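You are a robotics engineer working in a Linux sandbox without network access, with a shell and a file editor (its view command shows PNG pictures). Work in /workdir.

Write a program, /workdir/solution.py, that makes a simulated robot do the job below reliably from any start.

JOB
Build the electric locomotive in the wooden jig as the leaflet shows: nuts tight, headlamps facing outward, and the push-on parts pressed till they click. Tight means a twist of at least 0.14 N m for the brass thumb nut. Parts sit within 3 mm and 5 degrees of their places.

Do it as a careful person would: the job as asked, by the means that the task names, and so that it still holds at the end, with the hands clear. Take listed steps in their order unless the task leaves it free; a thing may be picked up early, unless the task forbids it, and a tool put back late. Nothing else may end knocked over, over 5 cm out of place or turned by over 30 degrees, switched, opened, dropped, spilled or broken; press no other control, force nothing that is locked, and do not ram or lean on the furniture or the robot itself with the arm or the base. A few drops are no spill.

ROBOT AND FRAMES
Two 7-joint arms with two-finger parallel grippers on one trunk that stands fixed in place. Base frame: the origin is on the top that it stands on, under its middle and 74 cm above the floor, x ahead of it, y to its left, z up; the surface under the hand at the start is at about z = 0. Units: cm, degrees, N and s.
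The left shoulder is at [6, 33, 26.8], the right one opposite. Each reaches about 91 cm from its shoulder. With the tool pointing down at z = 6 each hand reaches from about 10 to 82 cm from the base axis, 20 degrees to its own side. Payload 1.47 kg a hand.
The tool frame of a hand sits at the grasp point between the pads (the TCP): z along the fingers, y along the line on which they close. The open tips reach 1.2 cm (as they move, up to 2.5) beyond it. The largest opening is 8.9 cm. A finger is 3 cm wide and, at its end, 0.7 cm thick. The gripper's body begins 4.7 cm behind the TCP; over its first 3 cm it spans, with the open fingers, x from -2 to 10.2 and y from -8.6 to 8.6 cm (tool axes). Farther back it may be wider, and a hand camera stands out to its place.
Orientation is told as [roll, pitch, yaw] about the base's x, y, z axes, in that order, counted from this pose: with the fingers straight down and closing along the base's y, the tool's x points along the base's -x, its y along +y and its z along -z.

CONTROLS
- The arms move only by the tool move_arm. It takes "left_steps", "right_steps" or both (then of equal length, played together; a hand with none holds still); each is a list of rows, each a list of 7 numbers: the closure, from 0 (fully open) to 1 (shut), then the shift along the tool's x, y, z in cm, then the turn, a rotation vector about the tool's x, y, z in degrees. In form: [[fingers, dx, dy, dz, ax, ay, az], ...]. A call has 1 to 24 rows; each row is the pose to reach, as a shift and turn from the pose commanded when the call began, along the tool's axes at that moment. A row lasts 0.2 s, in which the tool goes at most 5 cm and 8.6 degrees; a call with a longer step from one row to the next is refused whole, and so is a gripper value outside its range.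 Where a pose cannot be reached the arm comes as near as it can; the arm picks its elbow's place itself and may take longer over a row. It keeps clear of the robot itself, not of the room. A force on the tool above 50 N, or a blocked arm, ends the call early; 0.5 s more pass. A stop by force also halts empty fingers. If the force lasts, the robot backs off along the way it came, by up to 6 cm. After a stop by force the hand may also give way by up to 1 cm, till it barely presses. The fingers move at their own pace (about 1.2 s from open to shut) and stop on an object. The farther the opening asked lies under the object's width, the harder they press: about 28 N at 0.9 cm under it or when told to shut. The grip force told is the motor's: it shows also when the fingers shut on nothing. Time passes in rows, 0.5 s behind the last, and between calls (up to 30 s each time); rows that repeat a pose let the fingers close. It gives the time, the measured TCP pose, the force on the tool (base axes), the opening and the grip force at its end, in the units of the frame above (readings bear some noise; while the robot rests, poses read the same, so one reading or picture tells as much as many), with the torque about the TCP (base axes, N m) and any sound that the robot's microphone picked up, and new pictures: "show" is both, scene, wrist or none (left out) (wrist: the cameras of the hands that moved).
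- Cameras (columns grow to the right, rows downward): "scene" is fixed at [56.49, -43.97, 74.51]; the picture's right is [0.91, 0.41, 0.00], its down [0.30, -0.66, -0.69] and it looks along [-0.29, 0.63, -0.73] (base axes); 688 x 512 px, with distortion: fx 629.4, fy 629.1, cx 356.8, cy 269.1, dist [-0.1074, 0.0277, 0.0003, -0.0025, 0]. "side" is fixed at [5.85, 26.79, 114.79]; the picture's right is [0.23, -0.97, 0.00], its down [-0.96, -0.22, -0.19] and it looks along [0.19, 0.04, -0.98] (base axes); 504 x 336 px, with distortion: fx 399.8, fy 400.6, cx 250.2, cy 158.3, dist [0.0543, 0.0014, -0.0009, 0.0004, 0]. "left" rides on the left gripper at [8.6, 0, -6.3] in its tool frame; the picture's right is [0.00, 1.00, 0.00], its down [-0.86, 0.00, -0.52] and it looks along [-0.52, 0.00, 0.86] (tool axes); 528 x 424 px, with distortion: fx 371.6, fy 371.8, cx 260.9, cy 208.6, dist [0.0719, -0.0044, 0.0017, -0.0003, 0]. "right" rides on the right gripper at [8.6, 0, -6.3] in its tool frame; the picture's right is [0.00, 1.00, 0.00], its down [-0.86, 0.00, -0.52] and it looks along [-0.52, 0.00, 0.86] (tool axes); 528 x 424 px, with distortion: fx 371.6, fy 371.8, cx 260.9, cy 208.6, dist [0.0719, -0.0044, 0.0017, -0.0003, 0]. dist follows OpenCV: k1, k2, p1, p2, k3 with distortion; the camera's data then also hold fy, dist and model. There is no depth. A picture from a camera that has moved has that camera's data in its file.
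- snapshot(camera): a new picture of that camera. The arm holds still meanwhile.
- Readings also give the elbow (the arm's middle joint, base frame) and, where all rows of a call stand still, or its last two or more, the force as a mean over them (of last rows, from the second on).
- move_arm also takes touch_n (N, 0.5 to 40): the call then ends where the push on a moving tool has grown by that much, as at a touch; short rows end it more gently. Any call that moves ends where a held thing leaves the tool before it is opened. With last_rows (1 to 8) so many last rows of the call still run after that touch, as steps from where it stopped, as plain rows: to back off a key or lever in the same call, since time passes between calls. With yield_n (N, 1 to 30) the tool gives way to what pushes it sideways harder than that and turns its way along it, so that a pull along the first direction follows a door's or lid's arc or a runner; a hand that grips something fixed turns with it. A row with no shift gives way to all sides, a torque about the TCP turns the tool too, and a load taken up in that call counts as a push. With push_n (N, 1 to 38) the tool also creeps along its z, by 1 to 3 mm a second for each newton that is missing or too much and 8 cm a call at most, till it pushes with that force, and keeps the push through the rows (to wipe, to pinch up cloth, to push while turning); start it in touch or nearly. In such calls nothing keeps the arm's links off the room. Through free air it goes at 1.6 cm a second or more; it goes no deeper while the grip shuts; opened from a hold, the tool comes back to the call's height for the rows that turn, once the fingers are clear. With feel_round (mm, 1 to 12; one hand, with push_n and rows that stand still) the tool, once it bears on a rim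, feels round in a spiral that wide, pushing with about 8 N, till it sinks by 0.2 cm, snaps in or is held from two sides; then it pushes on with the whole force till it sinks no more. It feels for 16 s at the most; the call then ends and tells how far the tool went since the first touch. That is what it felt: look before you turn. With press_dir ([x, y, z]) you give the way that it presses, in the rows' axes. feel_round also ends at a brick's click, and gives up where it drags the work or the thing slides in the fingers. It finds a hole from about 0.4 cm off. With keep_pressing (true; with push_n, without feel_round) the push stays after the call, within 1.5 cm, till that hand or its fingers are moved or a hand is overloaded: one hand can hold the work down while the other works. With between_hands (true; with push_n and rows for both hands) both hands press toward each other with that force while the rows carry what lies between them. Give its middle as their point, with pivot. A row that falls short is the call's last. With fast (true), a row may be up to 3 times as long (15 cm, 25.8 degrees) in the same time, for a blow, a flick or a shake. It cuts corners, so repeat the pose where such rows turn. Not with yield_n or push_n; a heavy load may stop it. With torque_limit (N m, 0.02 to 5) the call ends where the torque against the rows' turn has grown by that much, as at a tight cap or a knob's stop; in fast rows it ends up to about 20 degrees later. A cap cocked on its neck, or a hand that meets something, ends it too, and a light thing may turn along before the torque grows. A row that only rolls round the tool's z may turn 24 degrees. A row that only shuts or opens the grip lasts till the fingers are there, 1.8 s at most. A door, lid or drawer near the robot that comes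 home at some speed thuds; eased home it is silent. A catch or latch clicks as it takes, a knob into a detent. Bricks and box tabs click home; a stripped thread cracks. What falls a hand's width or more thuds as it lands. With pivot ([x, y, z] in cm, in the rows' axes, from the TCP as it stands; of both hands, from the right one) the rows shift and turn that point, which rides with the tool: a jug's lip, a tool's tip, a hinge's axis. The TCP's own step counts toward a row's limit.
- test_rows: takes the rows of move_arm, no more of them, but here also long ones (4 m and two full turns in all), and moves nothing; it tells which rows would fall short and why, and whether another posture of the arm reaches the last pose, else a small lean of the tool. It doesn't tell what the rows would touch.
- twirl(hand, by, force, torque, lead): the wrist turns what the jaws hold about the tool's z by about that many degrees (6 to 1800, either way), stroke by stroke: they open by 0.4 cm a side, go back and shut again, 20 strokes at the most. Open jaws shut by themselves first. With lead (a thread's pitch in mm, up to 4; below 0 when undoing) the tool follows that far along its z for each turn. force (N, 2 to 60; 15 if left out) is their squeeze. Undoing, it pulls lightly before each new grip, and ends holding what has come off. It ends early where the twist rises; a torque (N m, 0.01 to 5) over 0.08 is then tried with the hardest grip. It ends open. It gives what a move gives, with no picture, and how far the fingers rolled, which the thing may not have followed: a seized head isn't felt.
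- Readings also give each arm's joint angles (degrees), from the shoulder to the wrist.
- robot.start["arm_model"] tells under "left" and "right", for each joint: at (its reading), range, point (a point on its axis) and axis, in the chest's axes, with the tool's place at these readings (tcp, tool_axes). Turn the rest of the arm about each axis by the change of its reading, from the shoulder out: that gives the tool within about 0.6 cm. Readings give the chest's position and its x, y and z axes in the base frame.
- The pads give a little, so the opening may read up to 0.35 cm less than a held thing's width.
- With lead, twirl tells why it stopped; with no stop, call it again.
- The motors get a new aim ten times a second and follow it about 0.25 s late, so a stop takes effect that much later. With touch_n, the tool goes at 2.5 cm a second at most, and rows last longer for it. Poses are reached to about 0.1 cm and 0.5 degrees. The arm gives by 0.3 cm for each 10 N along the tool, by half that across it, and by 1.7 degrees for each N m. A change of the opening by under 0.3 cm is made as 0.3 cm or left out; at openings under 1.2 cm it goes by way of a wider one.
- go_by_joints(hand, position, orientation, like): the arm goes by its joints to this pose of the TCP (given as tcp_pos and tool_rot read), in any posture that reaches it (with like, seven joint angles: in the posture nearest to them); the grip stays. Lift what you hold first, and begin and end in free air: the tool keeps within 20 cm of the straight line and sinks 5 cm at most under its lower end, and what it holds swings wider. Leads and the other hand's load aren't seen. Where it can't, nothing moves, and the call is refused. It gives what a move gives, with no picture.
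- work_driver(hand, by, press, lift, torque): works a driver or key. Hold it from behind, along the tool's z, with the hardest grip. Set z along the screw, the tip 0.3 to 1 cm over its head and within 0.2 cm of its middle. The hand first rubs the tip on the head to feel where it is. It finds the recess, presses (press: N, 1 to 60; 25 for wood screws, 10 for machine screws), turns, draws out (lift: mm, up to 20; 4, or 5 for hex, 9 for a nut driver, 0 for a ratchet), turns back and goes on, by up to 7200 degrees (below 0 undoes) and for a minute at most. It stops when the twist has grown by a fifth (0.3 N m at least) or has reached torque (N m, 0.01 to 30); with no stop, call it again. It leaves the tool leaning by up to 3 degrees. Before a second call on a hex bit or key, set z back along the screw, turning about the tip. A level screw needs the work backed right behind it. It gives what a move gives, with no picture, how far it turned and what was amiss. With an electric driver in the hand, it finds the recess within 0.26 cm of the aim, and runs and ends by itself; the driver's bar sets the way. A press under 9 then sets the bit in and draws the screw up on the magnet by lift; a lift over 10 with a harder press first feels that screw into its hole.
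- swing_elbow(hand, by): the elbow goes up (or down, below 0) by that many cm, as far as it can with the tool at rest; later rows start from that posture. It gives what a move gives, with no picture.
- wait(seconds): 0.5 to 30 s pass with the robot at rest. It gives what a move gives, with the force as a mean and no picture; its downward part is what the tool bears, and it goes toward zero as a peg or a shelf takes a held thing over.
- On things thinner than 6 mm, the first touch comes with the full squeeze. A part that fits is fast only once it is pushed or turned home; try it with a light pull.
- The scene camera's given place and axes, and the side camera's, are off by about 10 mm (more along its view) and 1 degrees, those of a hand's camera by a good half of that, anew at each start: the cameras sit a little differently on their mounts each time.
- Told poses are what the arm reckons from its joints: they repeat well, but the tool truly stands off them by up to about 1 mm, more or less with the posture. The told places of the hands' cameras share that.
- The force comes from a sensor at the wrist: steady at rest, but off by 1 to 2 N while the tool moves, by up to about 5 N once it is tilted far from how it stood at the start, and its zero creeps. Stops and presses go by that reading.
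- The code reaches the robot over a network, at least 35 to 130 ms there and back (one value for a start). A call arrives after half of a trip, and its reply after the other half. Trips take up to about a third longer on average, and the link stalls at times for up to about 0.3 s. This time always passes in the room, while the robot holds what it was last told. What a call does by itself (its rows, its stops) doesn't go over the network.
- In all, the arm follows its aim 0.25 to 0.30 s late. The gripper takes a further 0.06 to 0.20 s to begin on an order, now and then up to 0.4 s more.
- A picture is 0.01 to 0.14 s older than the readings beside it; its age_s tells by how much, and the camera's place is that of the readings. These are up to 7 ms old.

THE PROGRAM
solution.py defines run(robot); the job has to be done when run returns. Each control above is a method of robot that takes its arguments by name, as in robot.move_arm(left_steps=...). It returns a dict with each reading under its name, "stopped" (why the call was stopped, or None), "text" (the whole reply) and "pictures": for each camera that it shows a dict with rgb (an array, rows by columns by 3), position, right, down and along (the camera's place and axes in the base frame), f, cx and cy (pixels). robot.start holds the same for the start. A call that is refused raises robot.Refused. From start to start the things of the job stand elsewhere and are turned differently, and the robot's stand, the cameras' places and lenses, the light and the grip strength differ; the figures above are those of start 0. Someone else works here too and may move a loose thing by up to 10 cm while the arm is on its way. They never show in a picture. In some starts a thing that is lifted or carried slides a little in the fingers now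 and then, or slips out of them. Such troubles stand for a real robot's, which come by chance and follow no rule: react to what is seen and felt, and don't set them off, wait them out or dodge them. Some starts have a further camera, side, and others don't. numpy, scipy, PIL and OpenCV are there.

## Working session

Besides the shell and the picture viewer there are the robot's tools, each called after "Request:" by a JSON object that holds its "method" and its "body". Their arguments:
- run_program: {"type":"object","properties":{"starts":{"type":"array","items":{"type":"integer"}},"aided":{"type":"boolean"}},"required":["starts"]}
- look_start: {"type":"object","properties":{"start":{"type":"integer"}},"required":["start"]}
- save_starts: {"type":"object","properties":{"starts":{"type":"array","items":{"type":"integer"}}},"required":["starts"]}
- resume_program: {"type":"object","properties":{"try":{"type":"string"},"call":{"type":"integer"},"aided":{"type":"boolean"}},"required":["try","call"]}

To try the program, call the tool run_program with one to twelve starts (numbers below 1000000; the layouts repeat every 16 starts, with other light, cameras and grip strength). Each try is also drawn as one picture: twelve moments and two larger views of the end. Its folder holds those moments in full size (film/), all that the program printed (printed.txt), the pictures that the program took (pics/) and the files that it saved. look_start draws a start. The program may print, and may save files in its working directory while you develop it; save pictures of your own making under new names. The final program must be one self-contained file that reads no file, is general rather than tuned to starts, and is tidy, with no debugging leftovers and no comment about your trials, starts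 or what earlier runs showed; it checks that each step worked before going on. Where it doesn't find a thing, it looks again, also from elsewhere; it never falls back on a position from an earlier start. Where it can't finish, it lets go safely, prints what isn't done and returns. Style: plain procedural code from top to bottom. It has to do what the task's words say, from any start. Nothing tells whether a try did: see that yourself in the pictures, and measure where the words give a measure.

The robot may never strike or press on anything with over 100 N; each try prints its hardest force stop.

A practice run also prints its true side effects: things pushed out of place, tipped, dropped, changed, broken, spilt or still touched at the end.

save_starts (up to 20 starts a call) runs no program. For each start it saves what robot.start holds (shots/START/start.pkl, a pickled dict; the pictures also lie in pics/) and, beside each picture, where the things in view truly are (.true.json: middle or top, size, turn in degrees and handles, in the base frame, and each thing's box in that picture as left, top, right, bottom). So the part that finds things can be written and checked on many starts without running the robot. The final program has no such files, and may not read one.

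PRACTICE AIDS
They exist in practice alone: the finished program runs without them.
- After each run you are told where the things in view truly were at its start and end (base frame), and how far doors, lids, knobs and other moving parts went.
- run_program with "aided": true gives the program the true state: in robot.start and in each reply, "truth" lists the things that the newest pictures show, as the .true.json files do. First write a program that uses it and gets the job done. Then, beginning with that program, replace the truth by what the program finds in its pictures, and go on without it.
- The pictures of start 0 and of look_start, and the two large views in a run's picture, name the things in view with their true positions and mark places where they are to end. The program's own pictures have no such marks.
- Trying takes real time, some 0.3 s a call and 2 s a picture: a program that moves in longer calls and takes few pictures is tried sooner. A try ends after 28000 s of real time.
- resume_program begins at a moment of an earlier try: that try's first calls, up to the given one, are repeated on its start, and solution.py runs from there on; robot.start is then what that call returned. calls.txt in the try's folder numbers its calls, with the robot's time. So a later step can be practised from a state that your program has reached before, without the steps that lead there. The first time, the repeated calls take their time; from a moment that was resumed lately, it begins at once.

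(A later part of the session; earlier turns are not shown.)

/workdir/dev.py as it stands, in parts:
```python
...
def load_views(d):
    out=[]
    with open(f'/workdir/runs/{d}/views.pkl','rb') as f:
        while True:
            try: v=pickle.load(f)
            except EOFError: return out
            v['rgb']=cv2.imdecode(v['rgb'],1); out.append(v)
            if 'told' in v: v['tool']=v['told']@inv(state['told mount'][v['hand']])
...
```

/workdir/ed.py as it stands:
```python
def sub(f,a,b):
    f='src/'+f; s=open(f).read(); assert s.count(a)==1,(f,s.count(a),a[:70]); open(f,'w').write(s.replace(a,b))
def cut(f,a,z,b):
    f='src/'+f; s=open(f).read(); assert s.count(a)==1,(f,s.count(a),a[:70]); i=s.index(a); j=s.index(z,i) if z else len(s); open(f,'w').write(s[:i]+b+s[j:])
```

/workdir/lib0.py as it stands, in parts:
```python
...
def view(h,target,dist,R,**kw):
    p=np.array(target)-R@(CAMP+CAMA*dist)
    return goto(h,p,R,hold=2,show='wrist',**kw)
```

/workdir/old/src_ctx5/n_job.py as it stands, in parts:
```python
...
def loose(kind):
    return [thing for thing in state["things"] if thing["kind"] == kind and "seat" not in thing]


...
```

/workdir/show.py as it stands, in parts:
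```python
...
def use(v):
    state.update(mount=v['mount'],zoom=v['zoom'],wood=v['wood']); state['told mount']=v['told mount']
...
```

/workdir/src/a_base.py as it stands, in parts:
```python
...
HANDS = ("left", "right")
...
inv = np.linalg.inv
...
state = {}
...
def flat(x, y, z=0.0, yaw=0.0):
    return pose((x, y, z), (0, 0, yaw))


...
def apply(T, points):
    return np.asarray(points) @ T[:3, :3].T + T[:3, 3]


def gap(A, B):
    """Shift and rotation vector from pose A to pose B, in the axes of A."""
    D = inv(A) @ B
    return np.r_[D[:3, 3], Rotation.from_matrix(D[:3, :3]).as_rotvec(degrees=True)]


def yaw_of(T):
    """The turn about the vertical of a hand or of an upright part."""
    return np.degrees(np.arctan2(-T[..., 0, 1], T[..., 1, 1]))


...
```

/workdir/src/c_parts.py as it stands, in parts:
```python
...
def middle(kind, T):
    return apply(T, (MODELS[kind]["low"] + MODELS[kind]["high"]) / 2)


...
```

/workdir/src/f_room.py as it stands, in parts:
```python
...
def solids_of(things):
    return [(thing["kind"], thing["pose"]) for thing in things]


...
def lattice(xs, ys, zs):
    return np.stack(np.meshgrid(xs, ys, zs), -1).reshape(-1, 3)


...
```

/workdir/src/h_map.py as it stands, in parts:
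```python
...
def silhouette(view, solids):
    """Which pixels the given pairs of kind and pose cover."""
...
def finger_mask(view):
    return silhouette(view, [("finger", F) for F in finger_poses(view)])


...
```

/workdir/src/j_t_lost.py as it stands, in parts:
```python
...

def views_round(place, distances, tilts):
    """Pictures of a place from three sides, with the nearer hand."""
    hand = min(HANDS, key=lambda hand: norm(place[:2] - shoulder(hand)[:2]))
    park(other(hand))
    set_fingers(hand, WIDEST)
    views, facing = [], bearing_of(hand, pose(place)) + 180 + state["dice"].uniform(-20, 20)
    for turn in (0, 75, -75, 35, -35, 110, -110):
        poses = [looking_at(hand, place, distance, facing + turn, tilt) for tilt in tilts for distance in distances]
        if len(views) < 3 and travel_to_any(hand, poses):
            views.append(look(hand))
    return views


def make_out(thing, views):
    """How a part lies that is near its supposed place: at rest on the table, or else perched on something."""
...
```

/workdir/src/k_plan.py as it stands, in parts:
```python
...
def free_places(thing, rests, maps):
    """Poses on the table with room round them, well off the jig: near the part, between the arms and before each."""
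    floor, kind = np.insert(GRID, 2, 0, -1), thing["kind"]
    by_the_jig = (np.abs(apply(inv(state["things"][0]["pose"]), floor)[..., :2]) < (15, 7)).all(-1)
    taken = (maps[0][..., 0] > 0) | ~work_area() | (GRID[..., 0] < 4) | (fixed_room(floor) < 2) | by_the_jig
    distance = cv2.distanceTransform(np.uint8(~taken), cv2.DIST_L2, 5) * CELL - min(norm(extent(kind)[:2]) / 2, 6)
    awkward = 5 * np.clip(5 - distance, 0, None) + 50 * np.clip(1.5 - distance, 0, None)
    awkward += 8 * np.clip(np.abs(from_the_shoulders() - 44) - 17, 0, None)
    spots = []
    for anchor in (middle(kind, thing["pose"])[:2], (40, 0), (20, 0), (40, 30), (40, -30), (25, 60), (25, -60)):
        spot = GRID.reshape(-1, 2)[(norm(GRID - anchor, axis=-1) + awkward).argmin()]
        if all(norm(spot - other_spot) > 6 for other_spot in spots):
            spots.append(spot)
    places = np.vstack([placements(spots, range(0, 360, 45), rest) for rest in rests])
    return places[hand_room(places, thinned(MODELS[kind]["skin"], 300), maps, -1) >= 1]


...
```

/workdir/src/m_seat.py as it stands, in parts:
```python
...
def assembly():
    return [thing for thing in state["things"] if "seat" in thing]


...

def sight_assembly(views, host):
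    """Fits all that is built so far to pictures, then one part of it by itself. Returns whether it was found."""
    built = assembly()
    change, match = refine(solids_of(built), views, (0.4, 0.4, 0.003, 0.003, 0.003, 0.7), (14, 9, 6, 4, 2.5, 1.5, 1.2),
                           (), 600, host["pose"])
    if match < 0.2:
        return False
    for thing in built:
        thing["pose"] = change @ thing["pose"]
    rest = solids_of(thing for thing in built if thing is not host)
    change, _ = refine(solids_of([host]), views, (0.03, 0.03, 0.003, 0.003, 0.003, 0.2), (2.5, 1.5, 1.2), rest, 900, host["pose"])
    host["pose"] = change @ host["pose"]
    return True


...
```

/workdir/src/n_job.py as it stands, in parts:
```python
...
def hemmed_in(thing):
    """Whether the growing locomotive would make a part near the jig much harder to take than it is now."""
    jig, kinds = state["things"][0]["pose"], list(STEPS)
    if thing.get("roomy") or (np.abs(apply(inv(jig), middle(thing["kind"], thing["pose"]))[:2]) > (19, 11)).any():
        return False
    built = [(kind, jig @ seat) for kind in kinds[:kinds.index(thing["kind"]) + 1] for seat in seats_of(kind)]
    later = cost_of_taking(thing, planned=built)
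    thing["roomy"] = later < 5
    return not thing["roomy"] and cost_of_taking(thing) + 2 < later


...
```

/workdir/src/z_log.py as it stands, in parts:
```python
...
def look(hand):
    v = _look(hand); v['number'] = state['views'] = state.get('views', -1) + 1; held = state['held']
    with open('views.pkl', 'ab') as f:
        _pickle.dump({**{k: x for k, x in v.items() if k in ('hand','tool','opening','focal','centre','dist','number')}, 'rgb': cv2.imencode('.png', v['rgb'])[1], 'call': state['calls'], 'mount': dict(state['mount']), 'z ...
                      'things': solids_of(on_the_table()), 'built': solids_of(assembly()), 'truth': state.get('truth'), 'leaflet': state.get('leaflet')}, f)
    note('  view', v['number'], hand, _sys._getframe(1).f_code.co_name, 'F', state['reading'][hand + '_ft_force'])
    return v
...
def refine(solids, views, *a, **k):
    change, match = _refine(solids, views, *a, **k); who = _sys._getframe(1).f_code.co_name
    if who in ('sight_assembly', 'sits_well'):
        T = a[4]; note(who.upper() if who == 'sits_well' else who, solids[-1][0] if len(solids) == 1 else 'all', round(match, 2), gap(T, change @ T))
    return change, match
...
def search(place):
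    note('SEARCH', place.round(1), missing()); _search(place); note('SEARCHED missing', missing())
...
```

```bash
cd /workdir; cat t.py; echo ------; cat t_lost.py; echo ------; cat ck.py; echo -----; cat ed.py; echo -----; cat ev.sh lg.sh; echo ----; cat dev.py; echo; cat sh2.py
```

```text
exec(open('ck.py').read())
def collar(T,views):
    a=np.radians(np.arange(0,360,10)); out=[]
    ring=np.c_[0.76*np.cos(a),0.76*np.sin(a),0*a+1.0]; along=np.c_[-np.sin(a),np.cos(a),0*a]
    for v in views:
        P=apply(T,ring); s=edge_offsets(v,P,along,0.12*pixels_per_cm(v,T[:3,3]))[1]; near=unit((camera(v)[:3,3]-T[:3,3])*[1,1,0])@ring.T>0.4
        out.append(np.median(s[near]).round(3))
    return out
res=[]
for run in ['022_start12','022_start8','022_start13','022_start15','022_start9','022_start14','019_start21','019_start18']:
    V={v['number']:v for v in load_views(run)}; L=open(f'runs/{run}/log.txt').read().split('\n'); r=[]
    for i,l in enumerate(L):
        if ('relocate nut True' in l) or ('CLOSE nut True' in l and 'perched False' in l):
            nums=[int(re.search(r'view (\d+)',x)[1]) for x in L[max(0,i-14):i] if '  view' in x][-(1 if 'relocate' in l else 3):]
            v=V[nums[-1]]; use(v); c=ground(v,[(261,209)],0.5)[0]
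            T=min([T for k,T in v['things'] if k=='nut'],key=lambda T:norm(T[:3,3]-c)); T=flat(*middle('nut',T)[:2]); vs=[V[n] for n in nums]
            g=judged('nut',T,vs)
            if g['merit']>.3: r.append((nums[-1],*map(float,collar(g['pose'],vs))))
    print(run,r)
------
exec(open('ck.py').read())
def case(run,call,nums):
    ck(run,call); state['dice']=np.random.default_rng(0); V={v['number']:v for v in load_views(run)}; return [V[n] for n in nums]
def oddsheet(views,copies,c,half,things,N=360):
    ims=[]
    for v,k in zip(views,copies):
        w=half*pixels_per_cm(v,c); p=project(v,c[None])[0]
        ims.append(overlay(v,solids_of(things),N=N,centre=p,half=w,blockers=surroundings(*things)))
    for v,k in zip(views,copies):
        w=half*pixels_per_cm(v,c); p=project(v,c[None])[0]; r=v['rgb'].copy(); r[~k['bare']]=r[~k['bare']]//2+np.uint8([127,0,127])
        ims.append(overlay(dict(v,rgb=r),[],N=N,centre=p,half=w,raw=True))
    return ims
if __name__=='__main__':
    views=case('019_start17',589,(96,97,98)); th=loose('speaker')[0]; forget(th); t=time.process_time()
    S=surroundings(); C=[against_the_known(v,S) for v in views]; print(time.process_time()-t)
    P=odd_patches(C,np.array([26,0,0]),18); print([(len(p),p.mean(0).round(1)) for p in P],time.process_time()-t)
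    F=[best_guess('speaker',any_attitude('speaker',p,C),C,ANYHOW,S) for p in P[:5]]
    print([(round(g['merit'],2),middle('speaker',g['pose']).round(1),lean_of(g['pose']).round()) for g in F],time.process_time()-t)
    g=max(F,key=lambda g:g['merit']); state['things'].append(g); r=make_out(g,views); print(r['merit'],r['perched'],middle('speaker',r['pose']),lean_of(r['pose']),time.process_time()-t)
    g.update(r); sheet(oddsheet(views,C,np.array([23.5,0,2]),12,[g],480),3)
------
exec(open('show.py').read().split("if __name__")[0])
import gzip
def ck(run,n):
    state.update(pickle.load(gzip.open(glob.glob(f'runs/{run}/ck_{n:04d}_*')[0])))
    line=[l for l in open(f'runs/{run}/log.txt') if '>' in l and ' tcp ' in l and int(l[1:].split()[0])<=n]; r={'time_s':0}
    for h in HANDS:
        l=[l for l in line if re.search(r'> \w+ '+h[0]+' ',l)][-1]; m=re.search(r"tcp (\[.*?\]) (\[.*?\]) F .* w (\S+) \S+ q (\[.*?\])",l)
        r.update({h+'_tcp_pos':eval(m[1]),h+'_tool_rot':eval(m[2]),h+'_opening':float(m[3]),h+'_joint angles':eval(m[4])})
    state['reading']=r
def note(*a): print(*a)
-----
def sub(f,a,b):
    f='src/'+f; s=open(f).read(); assert s.count(a)==1,(f,s.count(a),a[:70]); open(f,'w').write(s.replace(a,b))
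def cut(f,a,z,b):
    f='src/'+f; s=open(f).read(); assert s.count(a)==1,(f,s.count(a),a[:70]); i=s.index(a); j=s.index(z,i) if z else len(s); open(f,'w').write(s[:i]+b+s[j:])
-----
#!/bin/bash
# ev.sh run [from to] : main events
awk -v a=${2:-0} -v b=${3:-9999} '{n=substr($1,2)+0; if (n>=a && n<=b) print}' runs/$1/log.txt | grep "${P:-DROP\|TROUBLE\|CLOSE\|SEARCH \|PLAN\|LOWERED\|SITS\|CRASH}" | sed 's/ cpu=[0-9]*//; s/ t=[0-9]*//; s/np.float64//g; s/   */ /g; s/\[ /[/g; s/ \]/]/g; s/, /,/g; s/0\. /0 /g; s/0\.\]/0]/g' | cut -c1-${W:-170}
#!/bin/bash
# lg.sh run from to : compact log of calls
awk -v a=$2 -v b=$3 '{n=substr($1,2)+0; if (n>=a && n<=b) print}' runs/$1/log.txt | sed "s/move_arm //; s/go_by_joints/joints/; s/; the commanded pose[^'\"]*\('s line[^\"]*\)\?//; s/ cpu=[0-9]*//; s/the force on the tool changed by as much as was asked/TOUCH/; s/ (right hand)//; s/ (left hand)//; s/\.0\b//g; s/, /,/g; s/   */ /g" | ( [ -z "$Q" ] && sed "s/q \[[^]]*\]//" || cat ) | ( [ -z "$M" ] && sed "s/M \[[^]]*\]//" || cat ) | cut -c1-${W:-260}
----
import pickle, ast, re, time, sys, glob, json, os
os.system("rm -f /workdir/v/a.png")
for f in sorted(glob.glob('/workdir/src/[a-y]_*.py')): exec(compile(open(f).read(),f,'exec'))
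np.set_printoptions(suppress=True,linewidth=200,precision=2)
def read_pose(r,h):
    state['reading']=r; return hand_pose(h)
def setup(s):
    r=pickle.load(open(f'/workdir/shots/{s}/start.pkl','rb'))
    state['told mount']={h:inv(read_pose(r,h))@told_pose(r['pictures'][h]) for h in HANDS}
    state.update(mount=dict(state['told mount']),zoom={h:1. for h in HANDS},arms=r['arm_model'],chest=np.array(r['chest position']),things=[],held=None); return r
def load_log(p):
    return [dict(make_view(h,r['pictures'][h],r[h+'_opening']),name=n) for h,n,r in pickle.load(open(p,'rb'))]
def overlay(view,items,N=480,pad=1.15,blockers=(),centre=None,half=None,gamma=.7,raw=False):
    pts=np.vstack([project(view,apply(T,np.vstack(MODELS[k]['corners']))) for k,T in items]) if centre is None else None
    c=(pts.min(0)+pts.max(0))/2 if centre is None else np.array(centre); w=(pts.max(0)-pts.min(0)).max()/2*pad+3 if half is None else half
    k=N/2/w; M=np.array([[k,0,N/2-k*c[0]],[0,k,N/2-k*c[1]]])
    im=cv2.warpAffine(view['rgb'][:,:,::-1],M,(N,N),flags=cv2.INTER_CUBIC); im=(255*(im/255.)**gamma).astype(np.uint8)
    if raw: return im
    for kind,T in items:
        m=MODELS[kind]; i=visible_edges(view,m,T,[b for b in list(items)+list(blockers) if b[1] is not T],5000)
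        if len(i)==0: continue
        P=apply(T,m['edge'][i]); A=m['along'][i]@T[:3,:3].T
        o,s,_=edge_offsets(view,P,A,1.5); g=trust(s)*np.exp(-(o/.9)**2)
        for p,q in zip(project(view,P)@M[:,:2].T+M[:,2],g):
            cv2.circle(im,(int(p[0]*8),int(p[1]*8)),8,(0,255,0) if q>.4 else (255,0,255),-1,cv2.LINE_AA,3)
    return im
def sheet(ims,cols,path='v/a.png'):
    ims=list(ims)
    while len(ims)%cols: ims.append(ims[0]*0)
    cv2.imwrite(path,np.vstack([np.hstack(ims[i:i+cols]) for i in range(0,len(ims),cols)]))
def load_views(d):
    out=[]
    with open(f'/workdir/runs/{d}/views.pkl','rb') as f:
        while True:
            try: v=pickle.load(f)
            except EOFError: return out
            v['rgb']=cv2.imdecode(v['rgb'],1); out.append(v)
            if 'told' in v: v['tool']=v['told']@inv(state['told mount'][v['hand']])
NAMES={'chassis':'chassis','wheelset':'wheelset','motor':'motor','footplate':'footplate','disc':'disc','roof':'roof','cab':'cab','bonnet':'bonnet','coupling':'coupling','nut':'nut','board':'board','speaker':'speaker','pantograph':'pantograph','lamp':'lamp','jig':'jig'}
def truth_things(s):
    out={}
    for f in glob.glob(f'/workdir/shots/{s}/pics/*.true.json'):
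        for t in json.load(open(f))['things']:
            k=[k for k in NAMES if k in t['name']]
            if not k: continue
            k='pantograph' if 'pantograph' in k else k[0]
            T=flat(*t['centre'][:2],0,t['yaw'])
            if k=='coupling': T=T@flat(-.6,0)
            out[k,round(t['centre'][0]),round(t['centre'][1])]=dict(kind=k,pose=T)
    return list(out.values())
def survey(s):
    setup(s); V=load_views(f'010_start{s}') if s<8 else load_views(f'011_start{s}')[:-5]
    state['wood']={h:learn_wood([v for v in V if v['hand']==h]) for h in HANDS}
    return V
def calibrated(s):
    V=survey(s); D=pickle.load(open('/workdir/db.pkl','rb'))[s]; state.update(mount=D['mount'],zoom=D['zoom'])
    for v,T in zip(V,D['tools']): v['tool']=T
    return V,D['things']

exec(open('show.py').read().split("if __name__")[0])
# sh2.py run x y z halfcm view...   zoom on a point
def zoomed(run,pt,halfcm,names,N=360):
    V={v['number']:v for v in load_views(run)}; ims=[]
    for a in names:
        raw=a.endswith('r'); v=V[int(a.rstrip('r'))]; use(v); pt=np.array(pt,float)
        it=[(k,T) for k,T in items_of(v) if inside(v,project(v,apply(T,MODELS[k]['edge']))).any()]
        im=overlay(v,it,N=N,centre=project(v,pt[None])[0],half=halfcm*pixels_per_cm(v,pt),raw=raw); cv2.putText(im,a,(5,20),0,.6,(255,255,0),2); ims.append(im)
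    return ims
if __name__=='__main__':
    ims=[]
    for spec in ' '.join(sys.argv[1:]).split('/'):
        a=spec.split(); ims+=zoomed(a[0],[float(x) for x in a[1:4]],float(a[4]),a[5:],int(os.environ.get('N',360)))
    sheet(ims,min(len(ims),int(os.environ.get('COLS',4))))
```

```bash
cd /workdir; cat t_mock.py; ls runs | tail -12; cp -r src old/src_ctx9; df -h . | tail -1
```

```text
exec(open('t_plan.py').read().split("if __name__")[0])
class Mock:
    class Refused(Exception): pass
    def __init__(s):
        s.T={h:parking(h) for h in HANDS}; s.q={h:inverse(h,s.T[h])[0][0] for h in HANDS}; s.w=dict.fromkeys(HANDS,WIDEST); s.n=0; s.top=0
    def r(s,**k):
        s.n+=1; o=dict(stopped=None,time_s=0); o.update(k)
        for h in HANDS: o.update({h+'_tcp_pos':s.T[h][:3,3],h+'_tool_rot':Rotation.from_matrix(s.T[h][:3,:3]@DOWN).as_euler('xyz',degrees=True),h+'_opening':s.w[h],h+'_joint angles':s.q[h]})
        return o
    def go_by_joints(s,hand,position,orientation,like):
        T=pose(position); T[:3,:3]=Rotation.from_euler('xyz',orientation,degrees=True).as_matrix()@DOWN; s.T[hand]=T; s.q[hand]=np.array(like)
        if abs(like[2])>45 or abs(like[4])>100: print('  ODD',hand,np.round(like),T[:3,3],np.degrees(np.arcsin(T[2,0])).round(),state['move']['thing']['kind'],sys._getframe(5).f_code.co_name,sys._getframe(6).f_code.co_name)
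        if state['held']: s.top=max(s.top,T[2,3])
        return s.r()
    def move_arm(s,**k):
        h='left' if 'left_steps' in k else 'right'; row=k[h+'_steps'][-1]; assert len(k[h+'_steps'])<=24
        D=pose(row[1:4],row[4:]); s.T[h]=s.T[h]@D; stop=None
        if state['held'] and k.get('touch_n')==2.0: s.T[h]=raised(s.T[h],1.0); stop='touch'
        if norm(row[1:])>0:
            q,st=inverse(h,s.T[h],s.q[h]); s.q[h]=q[0]
            if not np.isfinite(st[0]): print('  UNREACH',h,s.T[h][:3,3],q[0].round(),sys._getframe(3).f_code.co_name)
        s.w[h]=(1-row[0])*WIDEST if row[0]<1 else state['move']['width']
        return s.r(heard='snap' if k.get('push_n',0)>=18 else None,stopped=stop)
    def wait(s,seconds): return s.r()
    def twirl(s,**k): return s.r(stopped='torque')
def look(hand): return dict(tool=hand_pose(hand),opening=opening_of(hand))
def relocate(*a): return True
def fit_in_hand(view,kind,grip,*a): return grip,.8
def check_grip(): return None,True
def sight_assembly(*a): return True
def sits_well(*a): return True
def update_map(*a): pass
def look_closely(*a): return True
def search(*a): pass
def why(hand,goal):
    pass
    maps=obstacles(); start,now=hand_pose(hand),reading(hand,'joint angles'); oq=reading(other(hand),'joint angles')
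    def d(T): return f"{T[:3,3].round(0)} yaw {wrap(yaw_of(T)-bearing_of(hand,T)-180):.0f} tilt {np.degrees(np.arcsin(T[2,0])):.0f}"
    print('   from',d(start),now.round().astype(int),'to',d(goal),inverse(hand,goal)[0][0].round().astype(int))
    for h in (10,16,26)*bool(os.environ.get('WHY')):
        stops=[at_height(start,h),at_height(goal,h),goal]; A,st=inverse(hand,stops); l,r=inverse(hand,stops[0],now); A[0],st[0]=(l[0],r[0]) if h>start[2,3] else (now,0)
        Q=sweep(A[:-1]); P=forward(hand,Q)[0]; f=lambda g:'%.1f/%.1f@%.1f/%.1f'%(g[0],g.min(),g.argmin()/len(g),g[-1])
        print('    h',h,st.round(1),'arm',f(arm_room(hand,Q,maps,oq)),'load',f(hand_room(P,load_points(hand),maps,5.7)),'body',f(hand_room(P,body_points(opening_of(hand)),maps,5.7)),'down',f(arm_room(hand,sweep(A[-2:]),maps,oq)))
_travel=travel
def travel(hand,goal):
    try: _travel(hand,goal)
    except Trouble:
        print('  NOWAY',hand,sys._getframe(1).f_code.co_name,state['move'] and state['move']['thing']['kind']); why(hand,goal); raise
_tta=travel_to_any
def travel_to_any(hand,poses):
    r=_tta(hand,poses); who=sys._getframe(1).f_code.co_name
    if not r and who!='search':
        ok=with_room(hand,poses); print('  NOANY',hand,who,state['move']['thing']['kind'],len(ok),'strain',np.isfinite(inverse(hand,np.array(poses))[1]).sum())
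        why(hand,ok[0] if len(ok) else poses[0])
    return r
if os.environ.get('V'):
    _nm=next_move
    def next_move(kind):
        t=time.process_time(); m=_nm(kind); print(kind,m['thing']['kind'],m.get('hand'),round(m['cost'],1),m.get('seated'),m['thing']['pose'][:2,3].round(),round(time.process_time()-t),flush=True); return m
if __name__=='__main__':
  for s in map(int,sys.argv[1:]):
    scene(s); t=time.process_time(); m=Mock(); state.update(robot=m,reading=m.r(),closure=dict.fromkeys(HANDS,0.),clicks=0,dice=np.random.default_rng(0),faults=[],move=None,held=None)
    try:
        for kind in STEPS: do_step(kind)
        stand_down()
    except Trouble as e: print('GIVE UP',e)
    print(s,'calls',m.n,'top',round(m.top),state['faults'],round(time.process_time()-t),flush=True)
021_start12
021_start14
021_start2
021_start9
022_start10
022_start11
022_start12
022_start13
022_start14
022_start15
022_start8
022_start9
/dev/vda        252G  3.8G   78G   5% /
```

```bash
cd /workdir; cat show.py | head -30; grep -n "view 2[12][0-9] \|sight_assembly" runs/022_start12/log.txt | awk -F: '$1>0' | sed -n '/view 219/,/view 226/p' | cut -c1-150
```

```text
exec(open('dev.py').read())
def use(v):
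    state.update(mount=v['mount'],zoom=v['zoom'],wood=v['wood']); state['told mount']=v['told mount']
def items_of(v):
    it=list(v['things'])
    if v['held']: it.append((v['held'][0],v['tool']@v['held'][1]))
    return it
if __name__=='__main__':
    V=load_views(sys.argv[1]); V={v['number']:v for v in V}; ims=[]; half=int(os.environ.get('HALF',212)); N=int(os.environ.get('N',480))
    for a in sys.argv[2:]:
        raw=a.endswith('r'); v=V[int(a.rstrip('r'))]; use(v)
        c=(264,212) if half>=212 else project(v,apply(v['tool'],[(0,0,float(os.environ.get('Z',2.5)))]))[0]
        it=[(k,T) for k,T in items_of(v) if inside(v,project(v,apply(T,MODELS[k]['edge']))).any()]
        im=overlay(v,it,N=N,centre=c,half=half,raw=raw); cv2.putText(im,a,(5,20),0,.6,(255,255,0),2); ims.append(im)
    sheet(ims,min(len(ims),int(os.environ.get('COLS',3))))
1517:[1347 t=2809 cpu=384]   view 219 left take F [-0.9, 0.3, 0.2]
1522:[1352 t=2817 cpu=385]   view 220 left check_grip F [-0.9, 0.5, -0.2]
1524:[1352 t=2817 cpu=385] sight_assembly all 0.42 [ 0.    0.27  0.   -0.    0.    0.08]
1525:[1352 t=2817 cpu=385] sight_assembly bonnet 0.49 [-0.    0.02 -0.   -0.    0.    0.02]
1528:[1356 t=2822 cpu=385]   view 221 left check_grip F [-1.0, 0.3, -0.2]
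1530:[1356 t=2822 cpu=385] sight_assembly all 0.33 [ 0.01 -0.03 -0.    0.    0.    0.05]
1531:[1356 t=2822 cpu=385] sight_assembly bonnet 0.44 [ 0.    0.   -0.    0.    0.    0.01]
1566:[1390 t=2887 cpu=386]   view 222 left inspect F [-1.2, 0.5, -0.3]
1567:[1390 t=2887 cpu=386] sight_assembly all 0.3 [-0.06 -0.04 -0.   -0.   -0.   -0.77]
1568:[1390 t=2887 cpu=386] sight_assembly bonnet 0.47 [ 0.   -0.   -0.    0.    0.    0.03]
1574:[1396 t=2896 cpu=386]   view 223 left take F [-1.1, 0.4, -0.1]
1591:[1412 t=2926 cpu=388]   view 224 right views_round F [-0.6, 0.6, -0.9]
1593:[1415 t=2930 cpu=388]   view 225 right views_round F [-0.7, 0.4, -0.8]
1595:[1418 t=2935 cpu=389]   view 226 right views_round F [-0.8, 0.4, -0.9]
```

```bash
cd /workdir; grep -h "sight_assembly all\|sight_assembly jig" runs/022_start*/log.txt | awk '{print int($6*10)}' | sort -n | uniq -c; for r in runs/022_start*; do echo $r $(grep -h "sight_assembly all" $r/log.txt | awk '{printf "%s ", int($6*100)}' | cut -c1-220); done
```

```text
      5 0
      3 1
      6 3
     14 4
     91 5
    175 6
     75 7
      9 8
runs/022_start10 70 75 75 68 66 65 62 73
runs/022_start11 69 68 66 60 71 70 62 68 63 57 56 61 66 56 51 54 57 56 59 50 47 56 54 51 53 56 60 63 66 61 64 65 62 66 80 80 80 52 53 65 60 56 66 59 62 69 80 75 76 77
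runs/022_start12 69 70 68 60 47 57 54 60 56 52 43 65 62 51 46 51 54 50 53 45 43 37 49 47 51 44 42 54 63 55 60 68 61 72 73 72 75 64 62 71 46 43 53 69 68 71 67 66 63 70 64 67 70 69 65 42 33 30 41 34 32 32 50 56 54 55
runs/022_start13 69 73 69 57 68 70 65 67 60 56 63 62 67 60 56 56 63 60 63 62 59 56 56 53 56 57
runs/022_start14 70 72 68 64 73 68 66 70 68 59 59 57 65 64 63 62 69 65 64 65 62 67 64 59 61 66 64 66 68 66 72 73 70 75 78 76 75 70 67 71 63 64 74 72 72 71 81 76 70 72 70 66 62 61 69 64 60 57
runs/022_start15 66 67 62 57 55 53 54 65 65 56 61 64 67 56 56 56 56 53 57 56 55 51 63 59 62 53 50 59 69 61 65 69 66 68 59 55 65 65 64 71 52 65 69 61
runs/022_start8 74 73 70 65 76 76 70 68 66 56 62 63 64 59 59 56 65 64 63 57 54 55 7 14 7 7 7 13 8 14
runs/022_start9 76 67 69 66 74 77 69 70 66 67 74 72 71 63 62 64 61 62 64 66 65 68 69 65 65 64 65 72 72 68 74 73 71 71 59 65 73 82 73 79 77 75 75 72 72 77 82 82 82 77 78 73 72 66 64 69
```

```bash
cd /workdir; cat > t.py <<'E'
exec(open('ck.py').read())
run=sys.argv[1]; V={v['number']:v for v in load_views(run)}; L=open(f'runs/{run}/log.txt').read().split('\n')
out=[]; t0=time.process_time(); n=0
for i,l in enumerate(L):
    if 'sight_assembly all' in l and float(l.split()[5])<0.56:
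        num=[int(re.search(r'view (\d+)',x)[1]) for x in L[max(0,i-4):i] if '  view' in x][-1]
        v=V[num]; use(v); built=v['built']
        if v['held']:
            v['screened']=cv2.dilate(silhouette(v,[(v['held'][0],v['tool']@v['held'][1])])|finger_mask(v),np.ones((13,13),np.uint8))
        J=built[0][1]; res=[]
        for x,y,_ in lattice(*[(0,-.35,.35)]*2,[0]):
            S=J@flat(x,y)@inv(J)
            c,m=refine([(k,S@T) for k,T in built],[v],(0.4,0.4,.003,.003,.003,.7),(14,9,6,4,2.5,1.5,1.2) if x==y==0 else (6,4,2.5,1.5,1.2),(),600,J)
            res.append((m,gap(J,c@S@J)[[0,1,5]]))
        b=max(res,key=lambda r:r[0]); n+=1
        if b[0]>res[0][0]+.02: print(num,v['hand'],round(res[0][0],2),res[0][1],'->',round(b[0],2),b[1])
print(run,n,time.process_time()-t0)
E
python t.py 022_start12 & python t.py 022_start11; wait; python t.py 022_start15 & python t.py 022_start13; wait
```

```text
022_start11 9 9.238553359
38 left 0.47 [-0.15 -0.23 -0.1 ] -> 0.61 [-0.37 -0.23 -0.11]
56 right 0.43 [ 0.07  0.23 -0.18] -> 0.65 [0.35 0.21 0.05]
220 left 0.42 [-0.   -0.27  0.07] -> 0.48 [-0.35 -0.26  0.09]
221 left 0.28 [-0.03  0.03 -0.01] -> 0.41 [-0.35  0.03 -0.19]
222 left 0.3 [ 0.06 -0.04 -0.77] -> 0.44 [-0.34 -0.02 -0.31]
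229 left 0.42 [-0.    0.02  0.87] -> 0.51 [-0.37  0.02  0.74]
230 left 0.28 [-0.04 -0.02 -0.09] -> 0.42 [-0.36 -0.03 -0.16]
231 left 0.32 [ 0.02  0.01 -0.45] -> 0.45 [-0.39  0.02 -0.62]
232 left 0.32 [-0.09  0.02  0.09] -> 0.46 [-0.4   0.02  0.49]
022_start12 33 49.568895435
022_start13 1 0.8238367829999995
022_start15 10 9.155900117000002
```

```bash
cd /workdir; for r in 022_start12 022_start14; do awk '/  view /{h=$6} /sight_assembly all/{print substr(h,1,1), $0}' runs/$r/log.txt | sed 's/\[[0-9]* t=.*sight_assembly all//; s/[][]//g' | awk '{printf "%s %.2f(%.2f,%.2f) ", $1,$2,$3,$4}'; echo; done; python - <<'E'
exec(open('ck.py').read())
for run in ['022_start12','022_start14','022_start11','022_start9']:
    V=load_views(run); v=V[-1]
    print(run,[(h,gap(v['told mount'][h],v['mount'][h]).round(2),round(v['zoom'][h],4)) for h in HANDS])
E
```

```text
r 0.69(0.00,-0.01) r 0.70(-0.02,-0.00) r 0.68(-0.01,0.00) r 0.60(-0.00,0.03) l 0.47(-0.15,-0.23) l 0.58(-0.23,0.01) l 0.54(-0.03,0.00) l 0.60(0.03,0.02) l 0.57(-0.01,-0.00) l 0.52(-0.01,-0.00) r 0.43(0.07,0.23) r 0.65(0.28,0.01) r 0.62(-0.06,0.03) l 0.51(-0.30,-0.14) l 0.46(-0.00,0.01) l 0.51(-0.07,-0.01) l 0.54(-0.01,-0.04) l 0.50(-0.00,-0.01) l 0.53(-0.02,0.01) l 0.45(0.14,-0.06) l 0.43(0.02,-0.01) l 0.37(-0.02,-0.04) l 0.49(-0.13,0.13) l 0.47(-0.01,0.00) l 0.51(0.26,0.03) l 0.44(-0.12,0.09) l 0.42(-0.01,0.01) l 0.54(0.02,0.01) r 0.63(0.34,-0.01) r 0.55(-0.00,-0.01) r 0.60(-0.06,-0.00) r 0.68(0.04,0.07) r 0.61(-0.03,-0.00) r 0.72(-0.04,0.02) r 0.73(0.04,0.01) r 0.72(-0.02,0.00) r 0.75(0.04,0.00) r 0.64(0.01,0.01) r 0.62(-0.01,0.01) r 0.71(-0.06,-0.08) l 0.46(-0.14,-0.06) l 0.43(0.00,0.00) l 0.53(0.01,-0.13) r 0.69(0.25,0.15) r 0.68(-0.00,-0.00) r 0.71(-0.02,0.11) l 0.67(-0.39,-0.25) l 0.66(-0.01,-0.00) l 0.63(0.05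,0.00) r 0.70(0.39,0.13) r 0.64(-0.01,0.02) r 0.67(-0.07,0.03) r 0.70(0.06,-0.00) r 0.69(-0.01,0.01) r 0.65(-0.10,0.02) l 0.42(0.00,0.27) l 0.33(0.01,-0.03) l 0.30(-0.06,-0.04) l 0.41(0.00,0.07) l 0.34(0.02,0.01) l 0.32(-0.02,-0.05) l 0.32(0.09,-0.01) l 0.50(0.31,0.02) l 0.56(-0.13,-0.07) l 0.54(-0.02,0.02) l 0.55(-0.06,-0.06) 
r 0.70(0.03,0.01) r 0.72(-0.01,-0.02) r 0.68(0.00,0.01) r 0.64(-0.01,0.01) l 0.73(-0.09,0.02) l 0.68(0.00,-0.02) l 0.66(-0.01,-0.00) r 0.70(0.08,-0.00) r 0.68(-0.01,0.00) r 0.59(-0.01,-0.00) r 0.59(0.01,-0.00) r 0.58(-0.02,0.00) r 0.65(0.04,0.03) l 0.64(-0.08,-0.01) l 0.63(-0.00,-0.01) l 0.62(0.03,-0.01) l 0.69(0.06,-0.00) l 0.65(-0.00,-0.00) l 0.64(-0.01,-0.03) l 0.65(-0.04,0.00) l 0.62(0.00,-0.01) l 0.67(-0.04,0.14) r 0.64(0.18,-0.10) r 0.59(-0.00,-0.00) r 0.61(-0.03,-0.04) l 0.66(-0.20,0.04) l 0.64(-0.01,-0.00) l 0.66(0.07,0.04) l 0.68(0.02,0.00) l 0.66(0.01,-0.02) l 0.72(0.01,0.01) l 0.73(0.03,0.03) l 0.70(0.00,-0.00) l 0.75(0.03,-0.00) l 0.78(-0.01,-0.01) l 0.76(-0.02,0.01) l 0.75(0.03,0.01) r 0.70(0.03,0.02) r 0.67(0.01,-0.04) r 0.71(-0.00,0.01) l 0.63(-0.16,0.05) l 0.64(0.00,-0.00) l 0.74(-0.01,-0.05) r 0.72(0.18,-0.09) r 0.72(-0.00,-0.02) r 0.71(-0.02,-0.07) r 0.81(0.02,0.14) r 0.76(0.00,0.00) r 0.70(-0.01,0.01) l 0.72(-0.06,0.01) l 0.70(-0.00,0.01) l 0.66(0.03,0.00) r 0.62(0.07,-0.01) r 0.61(-0.03,0.02) r 0.69(-0.05,0.01) r 0.64(-0.04,-0.02) r 0.60(0.02,-0.01) r 0.58(-0.00,-0.01) 
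022_start12 [('left', array([ 0.36,  0.04, -0.16,  0.14,  0.19, -0.11]), np.float64(1.0017)), ('right', array([ 0.36, -0.01, -0.81, -0.  ,  0.33,  0.5 ]), np.float64(0.9988))]
022_start14 [('left', array([ 0.13,  0.47, -0.58,  0.11,  0.12, -0.21]), np.float64(0.9986)), ('right', array([ 0.06,  0.59, -1.27, -0.5 ,  0.37,  0.19]), np.float64(0.999))]
022_start11 [('left', array([ 0.28,  0.84, -0.35,  0.43,  0.26, -0.36]), np.float64(0.9963)), ('right', array([ 0.28,  0.17, -0.86,  0.24, -0.2 , -1.06]), np.float64(0.9948))]
022_start9 [('left', array([ 0.48, -0.03,  0.19, -0.25,  0.32, -0.39]), np.float64(0.9969)), ('right', array([-0.76,  0.1 , -0.85,  0.31,  0.46,  0.22]), np.float64(0.9926))]
```

```bash
cd /workdir; cat > t.py <<'E'
exec(open('ck.py').read())
run=sys.argv[1]; V={v['number']:v for v in load_views(run)}; L=open(f'runs/{run}/log.txt').read().split('\n')
out=[]; t0=time.process_time(); n=0
for i,l in enumerate(L):
    if 'sight_assembly all' in l:
        n+=1
        if n%4: continue
        num=[int(re.search(r'view (\d+)',x)[1]) for x in L[max(0,i-4):i] if '  view' in x][-1]
        v=V[num]; use(v); built=v['built']
        if v['held']:
            v['screened']=cv2.dilate(silhouette(v,[(v['held'][0],v['tool']@v['held'][1])])|finger_mask(v),np.ones((13,13),np.uint8))
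        J=built[0][1]; res=[]
        for x,y,_ in lattice(*[(0,-.35,.35)]*2,[0]):
            S=J@flat(x,y)@inv(J)
            c,m=refine([(k,S@T) for k,T in built],[v],(0.4,0.4,.003,.003,.003,.7),(14,9,6,4,2.5,1.5,1.2) if x==y==0 else (6,4,2.5,1.5,1.2),(),600,J)
            res.append((m,c@S))
        m,c=max(res,key=lambda r:r[0])
        c2,m2=refine([(k,c@T) for k,T in built],[v],(0.4,0.4,.3,.5,.5,.7),(6,4,4,2.5,2.5,1.5,1.2),(),600,J)
        print(num,v['hand'][0],round(m,2),round(m2,2),(c@J)[:2,3],gap(flat(*J[:3,3]),c2@flat(*J[:3,3])), 'yaw',round(yaw_of(v['tool'])))
E
python t.py 022_start12 > o0/a.txt & python t.py 022_start14; wait; cat o0/a.txt; grep -i -m3 "jig" runs/022_start12/printed.txt; ls runs/022_start12
```

```text
21 r 0.64 0.64 [32.04  7.07] [ 0.    0.02  0.03  0.11 -0.1   0.05] yaw -90
43 r 0.7 0.72 [32.04  7.06] [ 0.01 -0.   -0.05  0.18 -0.37 -0.07] yaw -90
49 r 0.63 0.63 [32.03  6.94] [ 0.01 -0.   -0.02  0.2  -0.06  0.  ] yaw -90
55 l 0.62 0.67 [32.04  7.01] [-0.04  0.01 -0.1   0.2  -0.12  0.08] yaw -135
63 l 0.65 0.69 [32.07  7.01] [-0.06  0.03 -0.11  0.16  0.08  0.07] yaw -135
72 r 0.54 0.63 [32.05  7.13] [ 0.04  0.03  0.07 -0.14 -0.36 -0.03] yaw -135
78 l 0.66 0.68 [32.01  6.98] [ 0.05  0.01  0.02  0.09 -0.35 -0.06] yaw 180
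103 l 0.73 0.73 [31.99  7.04] [ 0.01  0.01 -0.01  0.05 -0.19 -0.1 ] yaw -90
109 l 0.77 0.78 [32.    7.04] [ 0.02 -0.03 -0.01 -0.26 -0.14 -0.  ] yaw -90
118 r 0.71 0.75 [31.99  7.12] [ 0.08 -0.02 -0.   -0.06 -0.52  0.08] yaw -90
127 r 0.72 0.79 [32.09  7.13] [ 0.09  0.01 -0.06 -0.21 -0.29  0.18] yaw 90
133 r 0.72 0.74 [32.01  7.14] [ 0.02  0.03  0.04  0.08 -0.2   0.06] yaw -90
150 l 0.66 0.66 [32.02  7.09] [ 0.   -0.12 -0.08 -0.48 -0.02 -0.  ] yaw -89
167 r 0.64 0.69 [31.96  7.11] [ 0.05 -0.1  -0.05 -0.53 -0.28 -0.07] yaw -90
calls.txt
ck_0043_chassis.pkl.gz
ck_0074_wheelset.pkl.gz
ck_0095_wheelset.pkl.gz
ck_0110_recover.pkl.gz
ck_0138_wheelset.pkl.gz
ck_0172_wheelset.pkl.gz
ck_0194_wheelset.pkl.gz
ck_0225_motor.pkl.gz
ck_0255_footplate.pkl.gz
ck_0268_recover.pkl.gz
ck_0280_footplate.pkl.gz
ck_0303_footplate.pkl.gz
ck_0338_disc.pkl.gz
ck_0359_disc.pkl.gz
ck_0391_disc.pkl.gz
ck_0411_disc.pkl.gz
ck_0440_nut.pkl.gz
ck_0459_recover.pkl.gz
ck_0485_nut.pkl.gz
ck_0506_nut.pkl.gz
ck_0543_nut.pkl.gz
ck_0562_nut.pkl.gz
ck_0593_board.pkl.gz
ck_0626_speaker.pkl.gz
ck_0662_cab.pkl.gz
ck_0692_bonnet.pkl.gz
ck_0711_recover.pkl.gz
ck_0734_bonnet.pkl.gz
ck_0768_bonnet.pkl.gz
ck_0806_bonnet.pkl.gz
ck_0837_bonnet.pkl.gz
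ck_0872_coupling.pkl.gz
ck_0906_coupling.pkl.gz
ck_0929_coupling.pkl.gz
ck_0960_roof.pkl.gz
ck_0981_roof.pkl.gz
ck_1014_pantograph.pkl.gz
ck_1049_lamp.pkl.gz
ck_1060_recover.pkl.gz
ck_1072_lamp.pkl.gz
ck_1108_lamp.pkl.gz
ck_1149_lamp.pkl.gz
ck_1167_recover.pkl.gz
ck_1194_lamp.pkl.gz
ck_1211_lamp.pkl.gz
ck_1232_lamp.pkl.gz
ck_1267_lamp.pkl.gz
ck_1304_lamp.pkl.gz
ck_1333_lamp.pkl.gz
ck_1396_recover.pkl.gz
ck_1418_lamp.pkl.gz
ck_1487_recover.pkl.gz
ck_1499_lamp.pkl.gz
ck_1509_recover.pkl.gz
ck_1545_lamp.pkl.gz
ck_1571_lamp.pkl.gz
ck_1596_lamp.pkl.gz
film
film.png
log.txt
pics
printed.txt
solution.py
views.pklbash: o0/a.txt: Not a directory
cat: o0/a.txt: Not a directory
```

```bash
cd /workdir; python t.py 022_start12; grep -i "jig" runs/022_start12/printed.txt | head -3; python - <<'E'
exec(open('ck.py').read())
V=load_views('022_start12')
for v in V[::40]:
    print(v['number'],[(t['name'],t.get('centre'),t.get('yaw')) for t in v['truth'] or [] if 'jig' in t['name'] or 'chassis' in t['name']])
E
```

```text
32 r 0.6 0.64 [31.92 12.22] [ 0.01 -0.03 -0.09 -0.13 -0.06 -0.07] yaw -90
43 l 0.6 0.63 [32.12 11.85] [ 0.04  0.02  0.04  0.08 -0.41 -0.08] yaw -90
57 r 0.69 0.69 [31.88 12.18] [-0.   -0.01 -0.03  0.26  0.03 -0.02] yaw -90
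66 l 0.51 0.56 [32.01 11.76] [ 0.05  0.03  0.11 -0.07  0.04  0.06] yaw -150
88 l 0.46 0.5 [32.11 11.87] [ 0.04 -0.05  0.04 -0.53 -0.71 -0.28] yaw 30
97 l 0.45 0.5 [32.02 11.73] [ 0.09  0.06  0.07  0.34 -0.74 -0.01] yaw -135
103 l 0.54 0.54 [31.89 11.89] [ 0.01  0.    0.04  0.02  0.06 -0.05] yaw -180
111 r 0.68 0.75 [31.84 12.21] [ 0.09 -0.08 -0.21  0.   -0.99 -0.12] yaw -90
125 r 0.76 0.78 [31.81 12.15] [ 0.04  0.06 -0.02  0.53 -0.32 -0.08] yaw -90
143 r 0.71 0.72 [31.86 12.14] [ 0.03  0.01 -0.02  0.14 -0.17  0.06] yaw -90
154 r 0.69 0.73 [31.9  12.26] [ 0.03 -0.08 -0.15  0.21 -0.6   0.11] yaw -89
163 l 0.66 0.72 [32.05 11.82] [ 0.06  0.08  0.04  0.29 -0.3   0.34] yaw -90
169 r 0.67 0.69 [31.86 12.2 ] [ 0.03  0.08  0.05  0.18 -0.17  0.03] yaw -91
220 l 0.48 0.61 [32.07 11.8 ] [ 0.09 -0.1   0.08 -0.48 -0.34 -0.36] yaw -90
230 l 0.42 0.49 [32.09 11.83] [ 0.02 -0.2   0.   -0.76 -0.12 -0.11] yaw -89
255 l 0.56 0.59 [31.98 11.93] [ 0.02  0.05  0.15  0.61 -0.48  0.15] yaw 91
0 [('cast chassis block', [42.5, 14.0, 2.8], 131.0)]
40 [('cast chassis block', [32.0, 12.0, 5.4], -90.0)]
80 [('cast chassis block', [32.0, 12.0, 5.4], -90.0)]
120 [('cast chassis block', [32.0, 12.0, 5.4], -90.0)]
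160 [('cast chassis block', [32.0, 12.0, 5.4], -90.0)]
200 [('cast chassis block', [32.0, 12.0, 5.4], -90.0)]
240 [('cast chassis block', [32.0, 12.0, 5.4], -90.0)]
```

```bash
cd /workdir; cat > e1.py <<'E'
from ed import *
cut('m_seat.py','def sight_assembly(views, host):','    rest = solids_of(thing for thing in built if thing is not host)','''def sight_assembly(views, host):
    """Fits all that is built so far to pictures, then one part of it by itself. Returns whether it was found."""
    built = assembly()
    change, match = shift_of_assembly(views)
    if match < 0.2:
        return False
    for thing in built + [thing for thing in loose() if thing.get("perched")]:
        thing["pose"] = change @ thing["pose"]
''')
sub('j_t_lost.py','def views_round(place, distances, tilts):','''def shift_of_assembly(views):
    """How all that is built so far has to move to agree with pictures, and how well it then matches."""
    def fitted(start, reaches, most):
        solids = [(kind, start @ T) for kind, T in solids_of(assembly())]
        change, match = refine(solids, views, (0.4, 0.4, 0.003, 0.003, 0.003, 0.7), reaches, (), most)
        return change @ start, match
    found = [fitted(flat(x, y), (6, 4, 2.5, 1.5), 200) for x, y, _ in lattice(*[(0, -0.35, 0.35)] * 2, [0])]
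    found.append(fitted(np.eye(4), (14, 9, 6, 4, 2.5, 1.5), 200))
    return fitted(max(found, key=lambda fit: fit[1])[0], (2.5, 1.5, 1.2), 600)


def views_round(place, distances, tilts):''')
sub('j_t_lost.py','''            views.append(look(hand))
    return views


def make_out''','''            views.append(look(hand))
    return [in_line_with_the_jig(view) if by_the_jig(place, 16, 9) else view for view in views]


def make_out''')
sub('j_t_lost.py','def views_round(place, distances, tilts):','''def in_line_with_the_jig(view):
    """A view whose pose is put right by what it shows of the jig and the parts in it."""
    change, match = shift_of_assembly([view])
    return dict(view, tool=inv(change) @ view["tool"]) if match > 0.3 else view


def by_the_jig(points, along, across):
    return (np.abs(apply(inv(state["things"][0]["pose"]), points)[..., :2]) < (along, across)).all(-1)


def views_round(place, distances, tilts):''')
sub('k_plan.py','''    by_the_jig = (np.abs(apply(inv(state["things"][0]["pose"]), floor)[..., :2]) < (15, 7)).all(-1)
''','')
sub('k_plan.py','| by_the_jig\n','| by_the_jig(floor, 15, 7)\n')
sub('n_job.py','''(np.abs(apply(inv(jig), middle(thing["kind"], thing["pose"]))[:2]) > (19, 11)).any()''','''not by_the_jig(middle(thing["kind"], thing["pose"]), 19, 11)''')
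E
python e1.py; cat > t.py <<'E'
exec(open('ck.py').read())
def setv(v):
    use(v); state['things']=[dict(kind=k,pose=T,seat=np.eye(4)) for k,T in v['built']]; state['held']=None
run='022_start12'; V={v['number']:v for v in load_views(run)}
for n in (38,56,220,221,222,229,230,231,125):
    v=V[n]; setv(v); t=time.process_time()
    if v['held']: v['screened']=cv2.dilate(silhouette(v,[(v['held'][0],v['tool']@v['held'][1])])|finger_mask(v),np.ones((13,13),np.uint8))
    c,m=shift_of_assembly([v]); J=v['built'][0][1]; print(n,round(m,2),gap(J,c@J)[[0,1,5]],round(time.process_time()-t,1))
E
python t.py; for s in 10 13 11 15 8 9; do echo == $s; P="DROP\|CLOSE\|SEARCH " W=150 ./ev.sh 022_start$s | grep -A4 "DROP [a-z]*:o" ; done
```

```text
38 0.61 [-0.37 -0.23 -0.11] 0.3
56 0.64 [0.35 0.21 0.02] 0.4
220 0.48 [-0.35 -0.27 -0.13] 1.2
221 0.41 [-0.35  0.03 -0.07] 1.1
222 0.44 [-0.34 -0.02 -0.24] 1.4
229 0.55 [-0.41  0.01  0.7 ] 1.0
230 0.41 [-0.36 -0.03 -0.34] 1.0
231 0.45 [-0.39  0.02 -0.67] 1.3
125 0.76 [-0.03 -0.    0.05] 0.9
== 10
[222] DROP motor:o [26.89 17.15 5.96]
[227] SEARCH [27.5 18.4 6.1] ['motor']
[249] CLOSE motor False 0.09 perched True [41.26 10.04 -2.45] up [0.75 0.6 0.27] truth [('twin-worm moto',[27.0,17.1,4.8],0)]
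[259] CLOSE motor False 0.09 perched True [37.85 6.67 0.72] up [-0.24 -0.41 -0.88] truth [('twin-worm moto',[27.0,17.1,4.8],0)]
[269] CLOSE motor True 0.13 perched True [42.1 9.47 -0.42] up [-0 0.98 0.22] truth [('twin-worm moto',[27.0,17.1,4.8],0)]
== 13
[469] DROP board:o [32.01 -3.03 6.86]
[474] SEARCH [33.3 -3.4 7.] ['board']
[500] CLOSE board False 0.05 perched True [58.11 -0.05 3.47] up [-0.13 0.35 -0.93] truth [('green decoder ',[32.0,-3.1,6.7],0)]
[500] SEARCH [32. -3. -0] ['board']
[560] CLOSE board False 0.07 perched False [37.82 -63.22 2.05] up [-0 1. 0] truth [('green decoder ',[32.0,-3.1,6.7],0)]
== 11
[935] DROP pantograph:o [31.85 2.17 13.59]
[940] SEARCH [31.3 0.8 13.7] ['pantograph']
[960] CLOSE pantograph True 0.21 perched True [54. -1.34 4.69] up [0.7 0.72 -0.01] truth []
[975] CLOSE pantograph True 0.28 perched True [54.36 0.96 4.35] up [0.32 0.92 -0.21] truth []
[993] CLOSE pantograph True 0.28 perched True [54.36 0.97 4.65] up [0.37 0.88 -0.29] truth []
== 15
[802] DROP coupling:o [31.89 7.74 6.12]
[807] SEARCH [32.5 8.9 6.1] ['coupling']
[830] CLOSE coupling True 0.26 perched True [31.59 7.47 5.33] up [-0.26 0.4 0.88] truth [('hook coupling',[24.8,1.6,0.8],0),('hook coupling',[31.9,8.2
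[854] CLOSE coupling False 0.09 perched True [32.55 7.8 -1.47] up [-0.97 0.23 0.07] truth [('hook coupling',[24.8,1.6,0.8],0),('hook coupling',[24.4,-
[854] SEARCH [32.6 7.8 -1.5] ['coupling']
== 8
[516] DROP nut:o [31.87 -4.51 8.69]
[521] SEARCH [33. -3.8 8.6] ['nut']
[544] CLOSE nut False 0 perched True [0 0 0] up [0 0 1.] truth [('brass thumb nu',[32.0,-4.4,8.1],0),('brass thumb nu',[20.6,36.9,0.6],0)]
[544] SEARCH [31.8 1.9 -0] ['nut']
[668] CLOSE nut True 0.6 perched False [45.52 -4.76 -0.01] up [-0 -0 1.] truth [('brass thumb nu',[32.0,-4.4,8.1],0),('brass thumb nu',[45.4,-4.6,0.6]
== 9
[1052] DROP lamp:o [31.96 59.97 10.16]
[1057] SEARCH [31.3 58.9 10.4] ['lamp']
[1077] CLOSE lamp True 0.19 perched True [32.31 62.81 -0.75] up [-0.59 -0.44 -0.68] truth []
[1089] CLOSE lamp True 0.1 perched True [32.25 62.67 -0.88] up [-0.57 -0.51 -0.64] truth []
[1101] CLOSE lamp True 0.11 perched True [32.29 62.65 -0.86] up [-0.55 -0.58 -0.61] truth []
```

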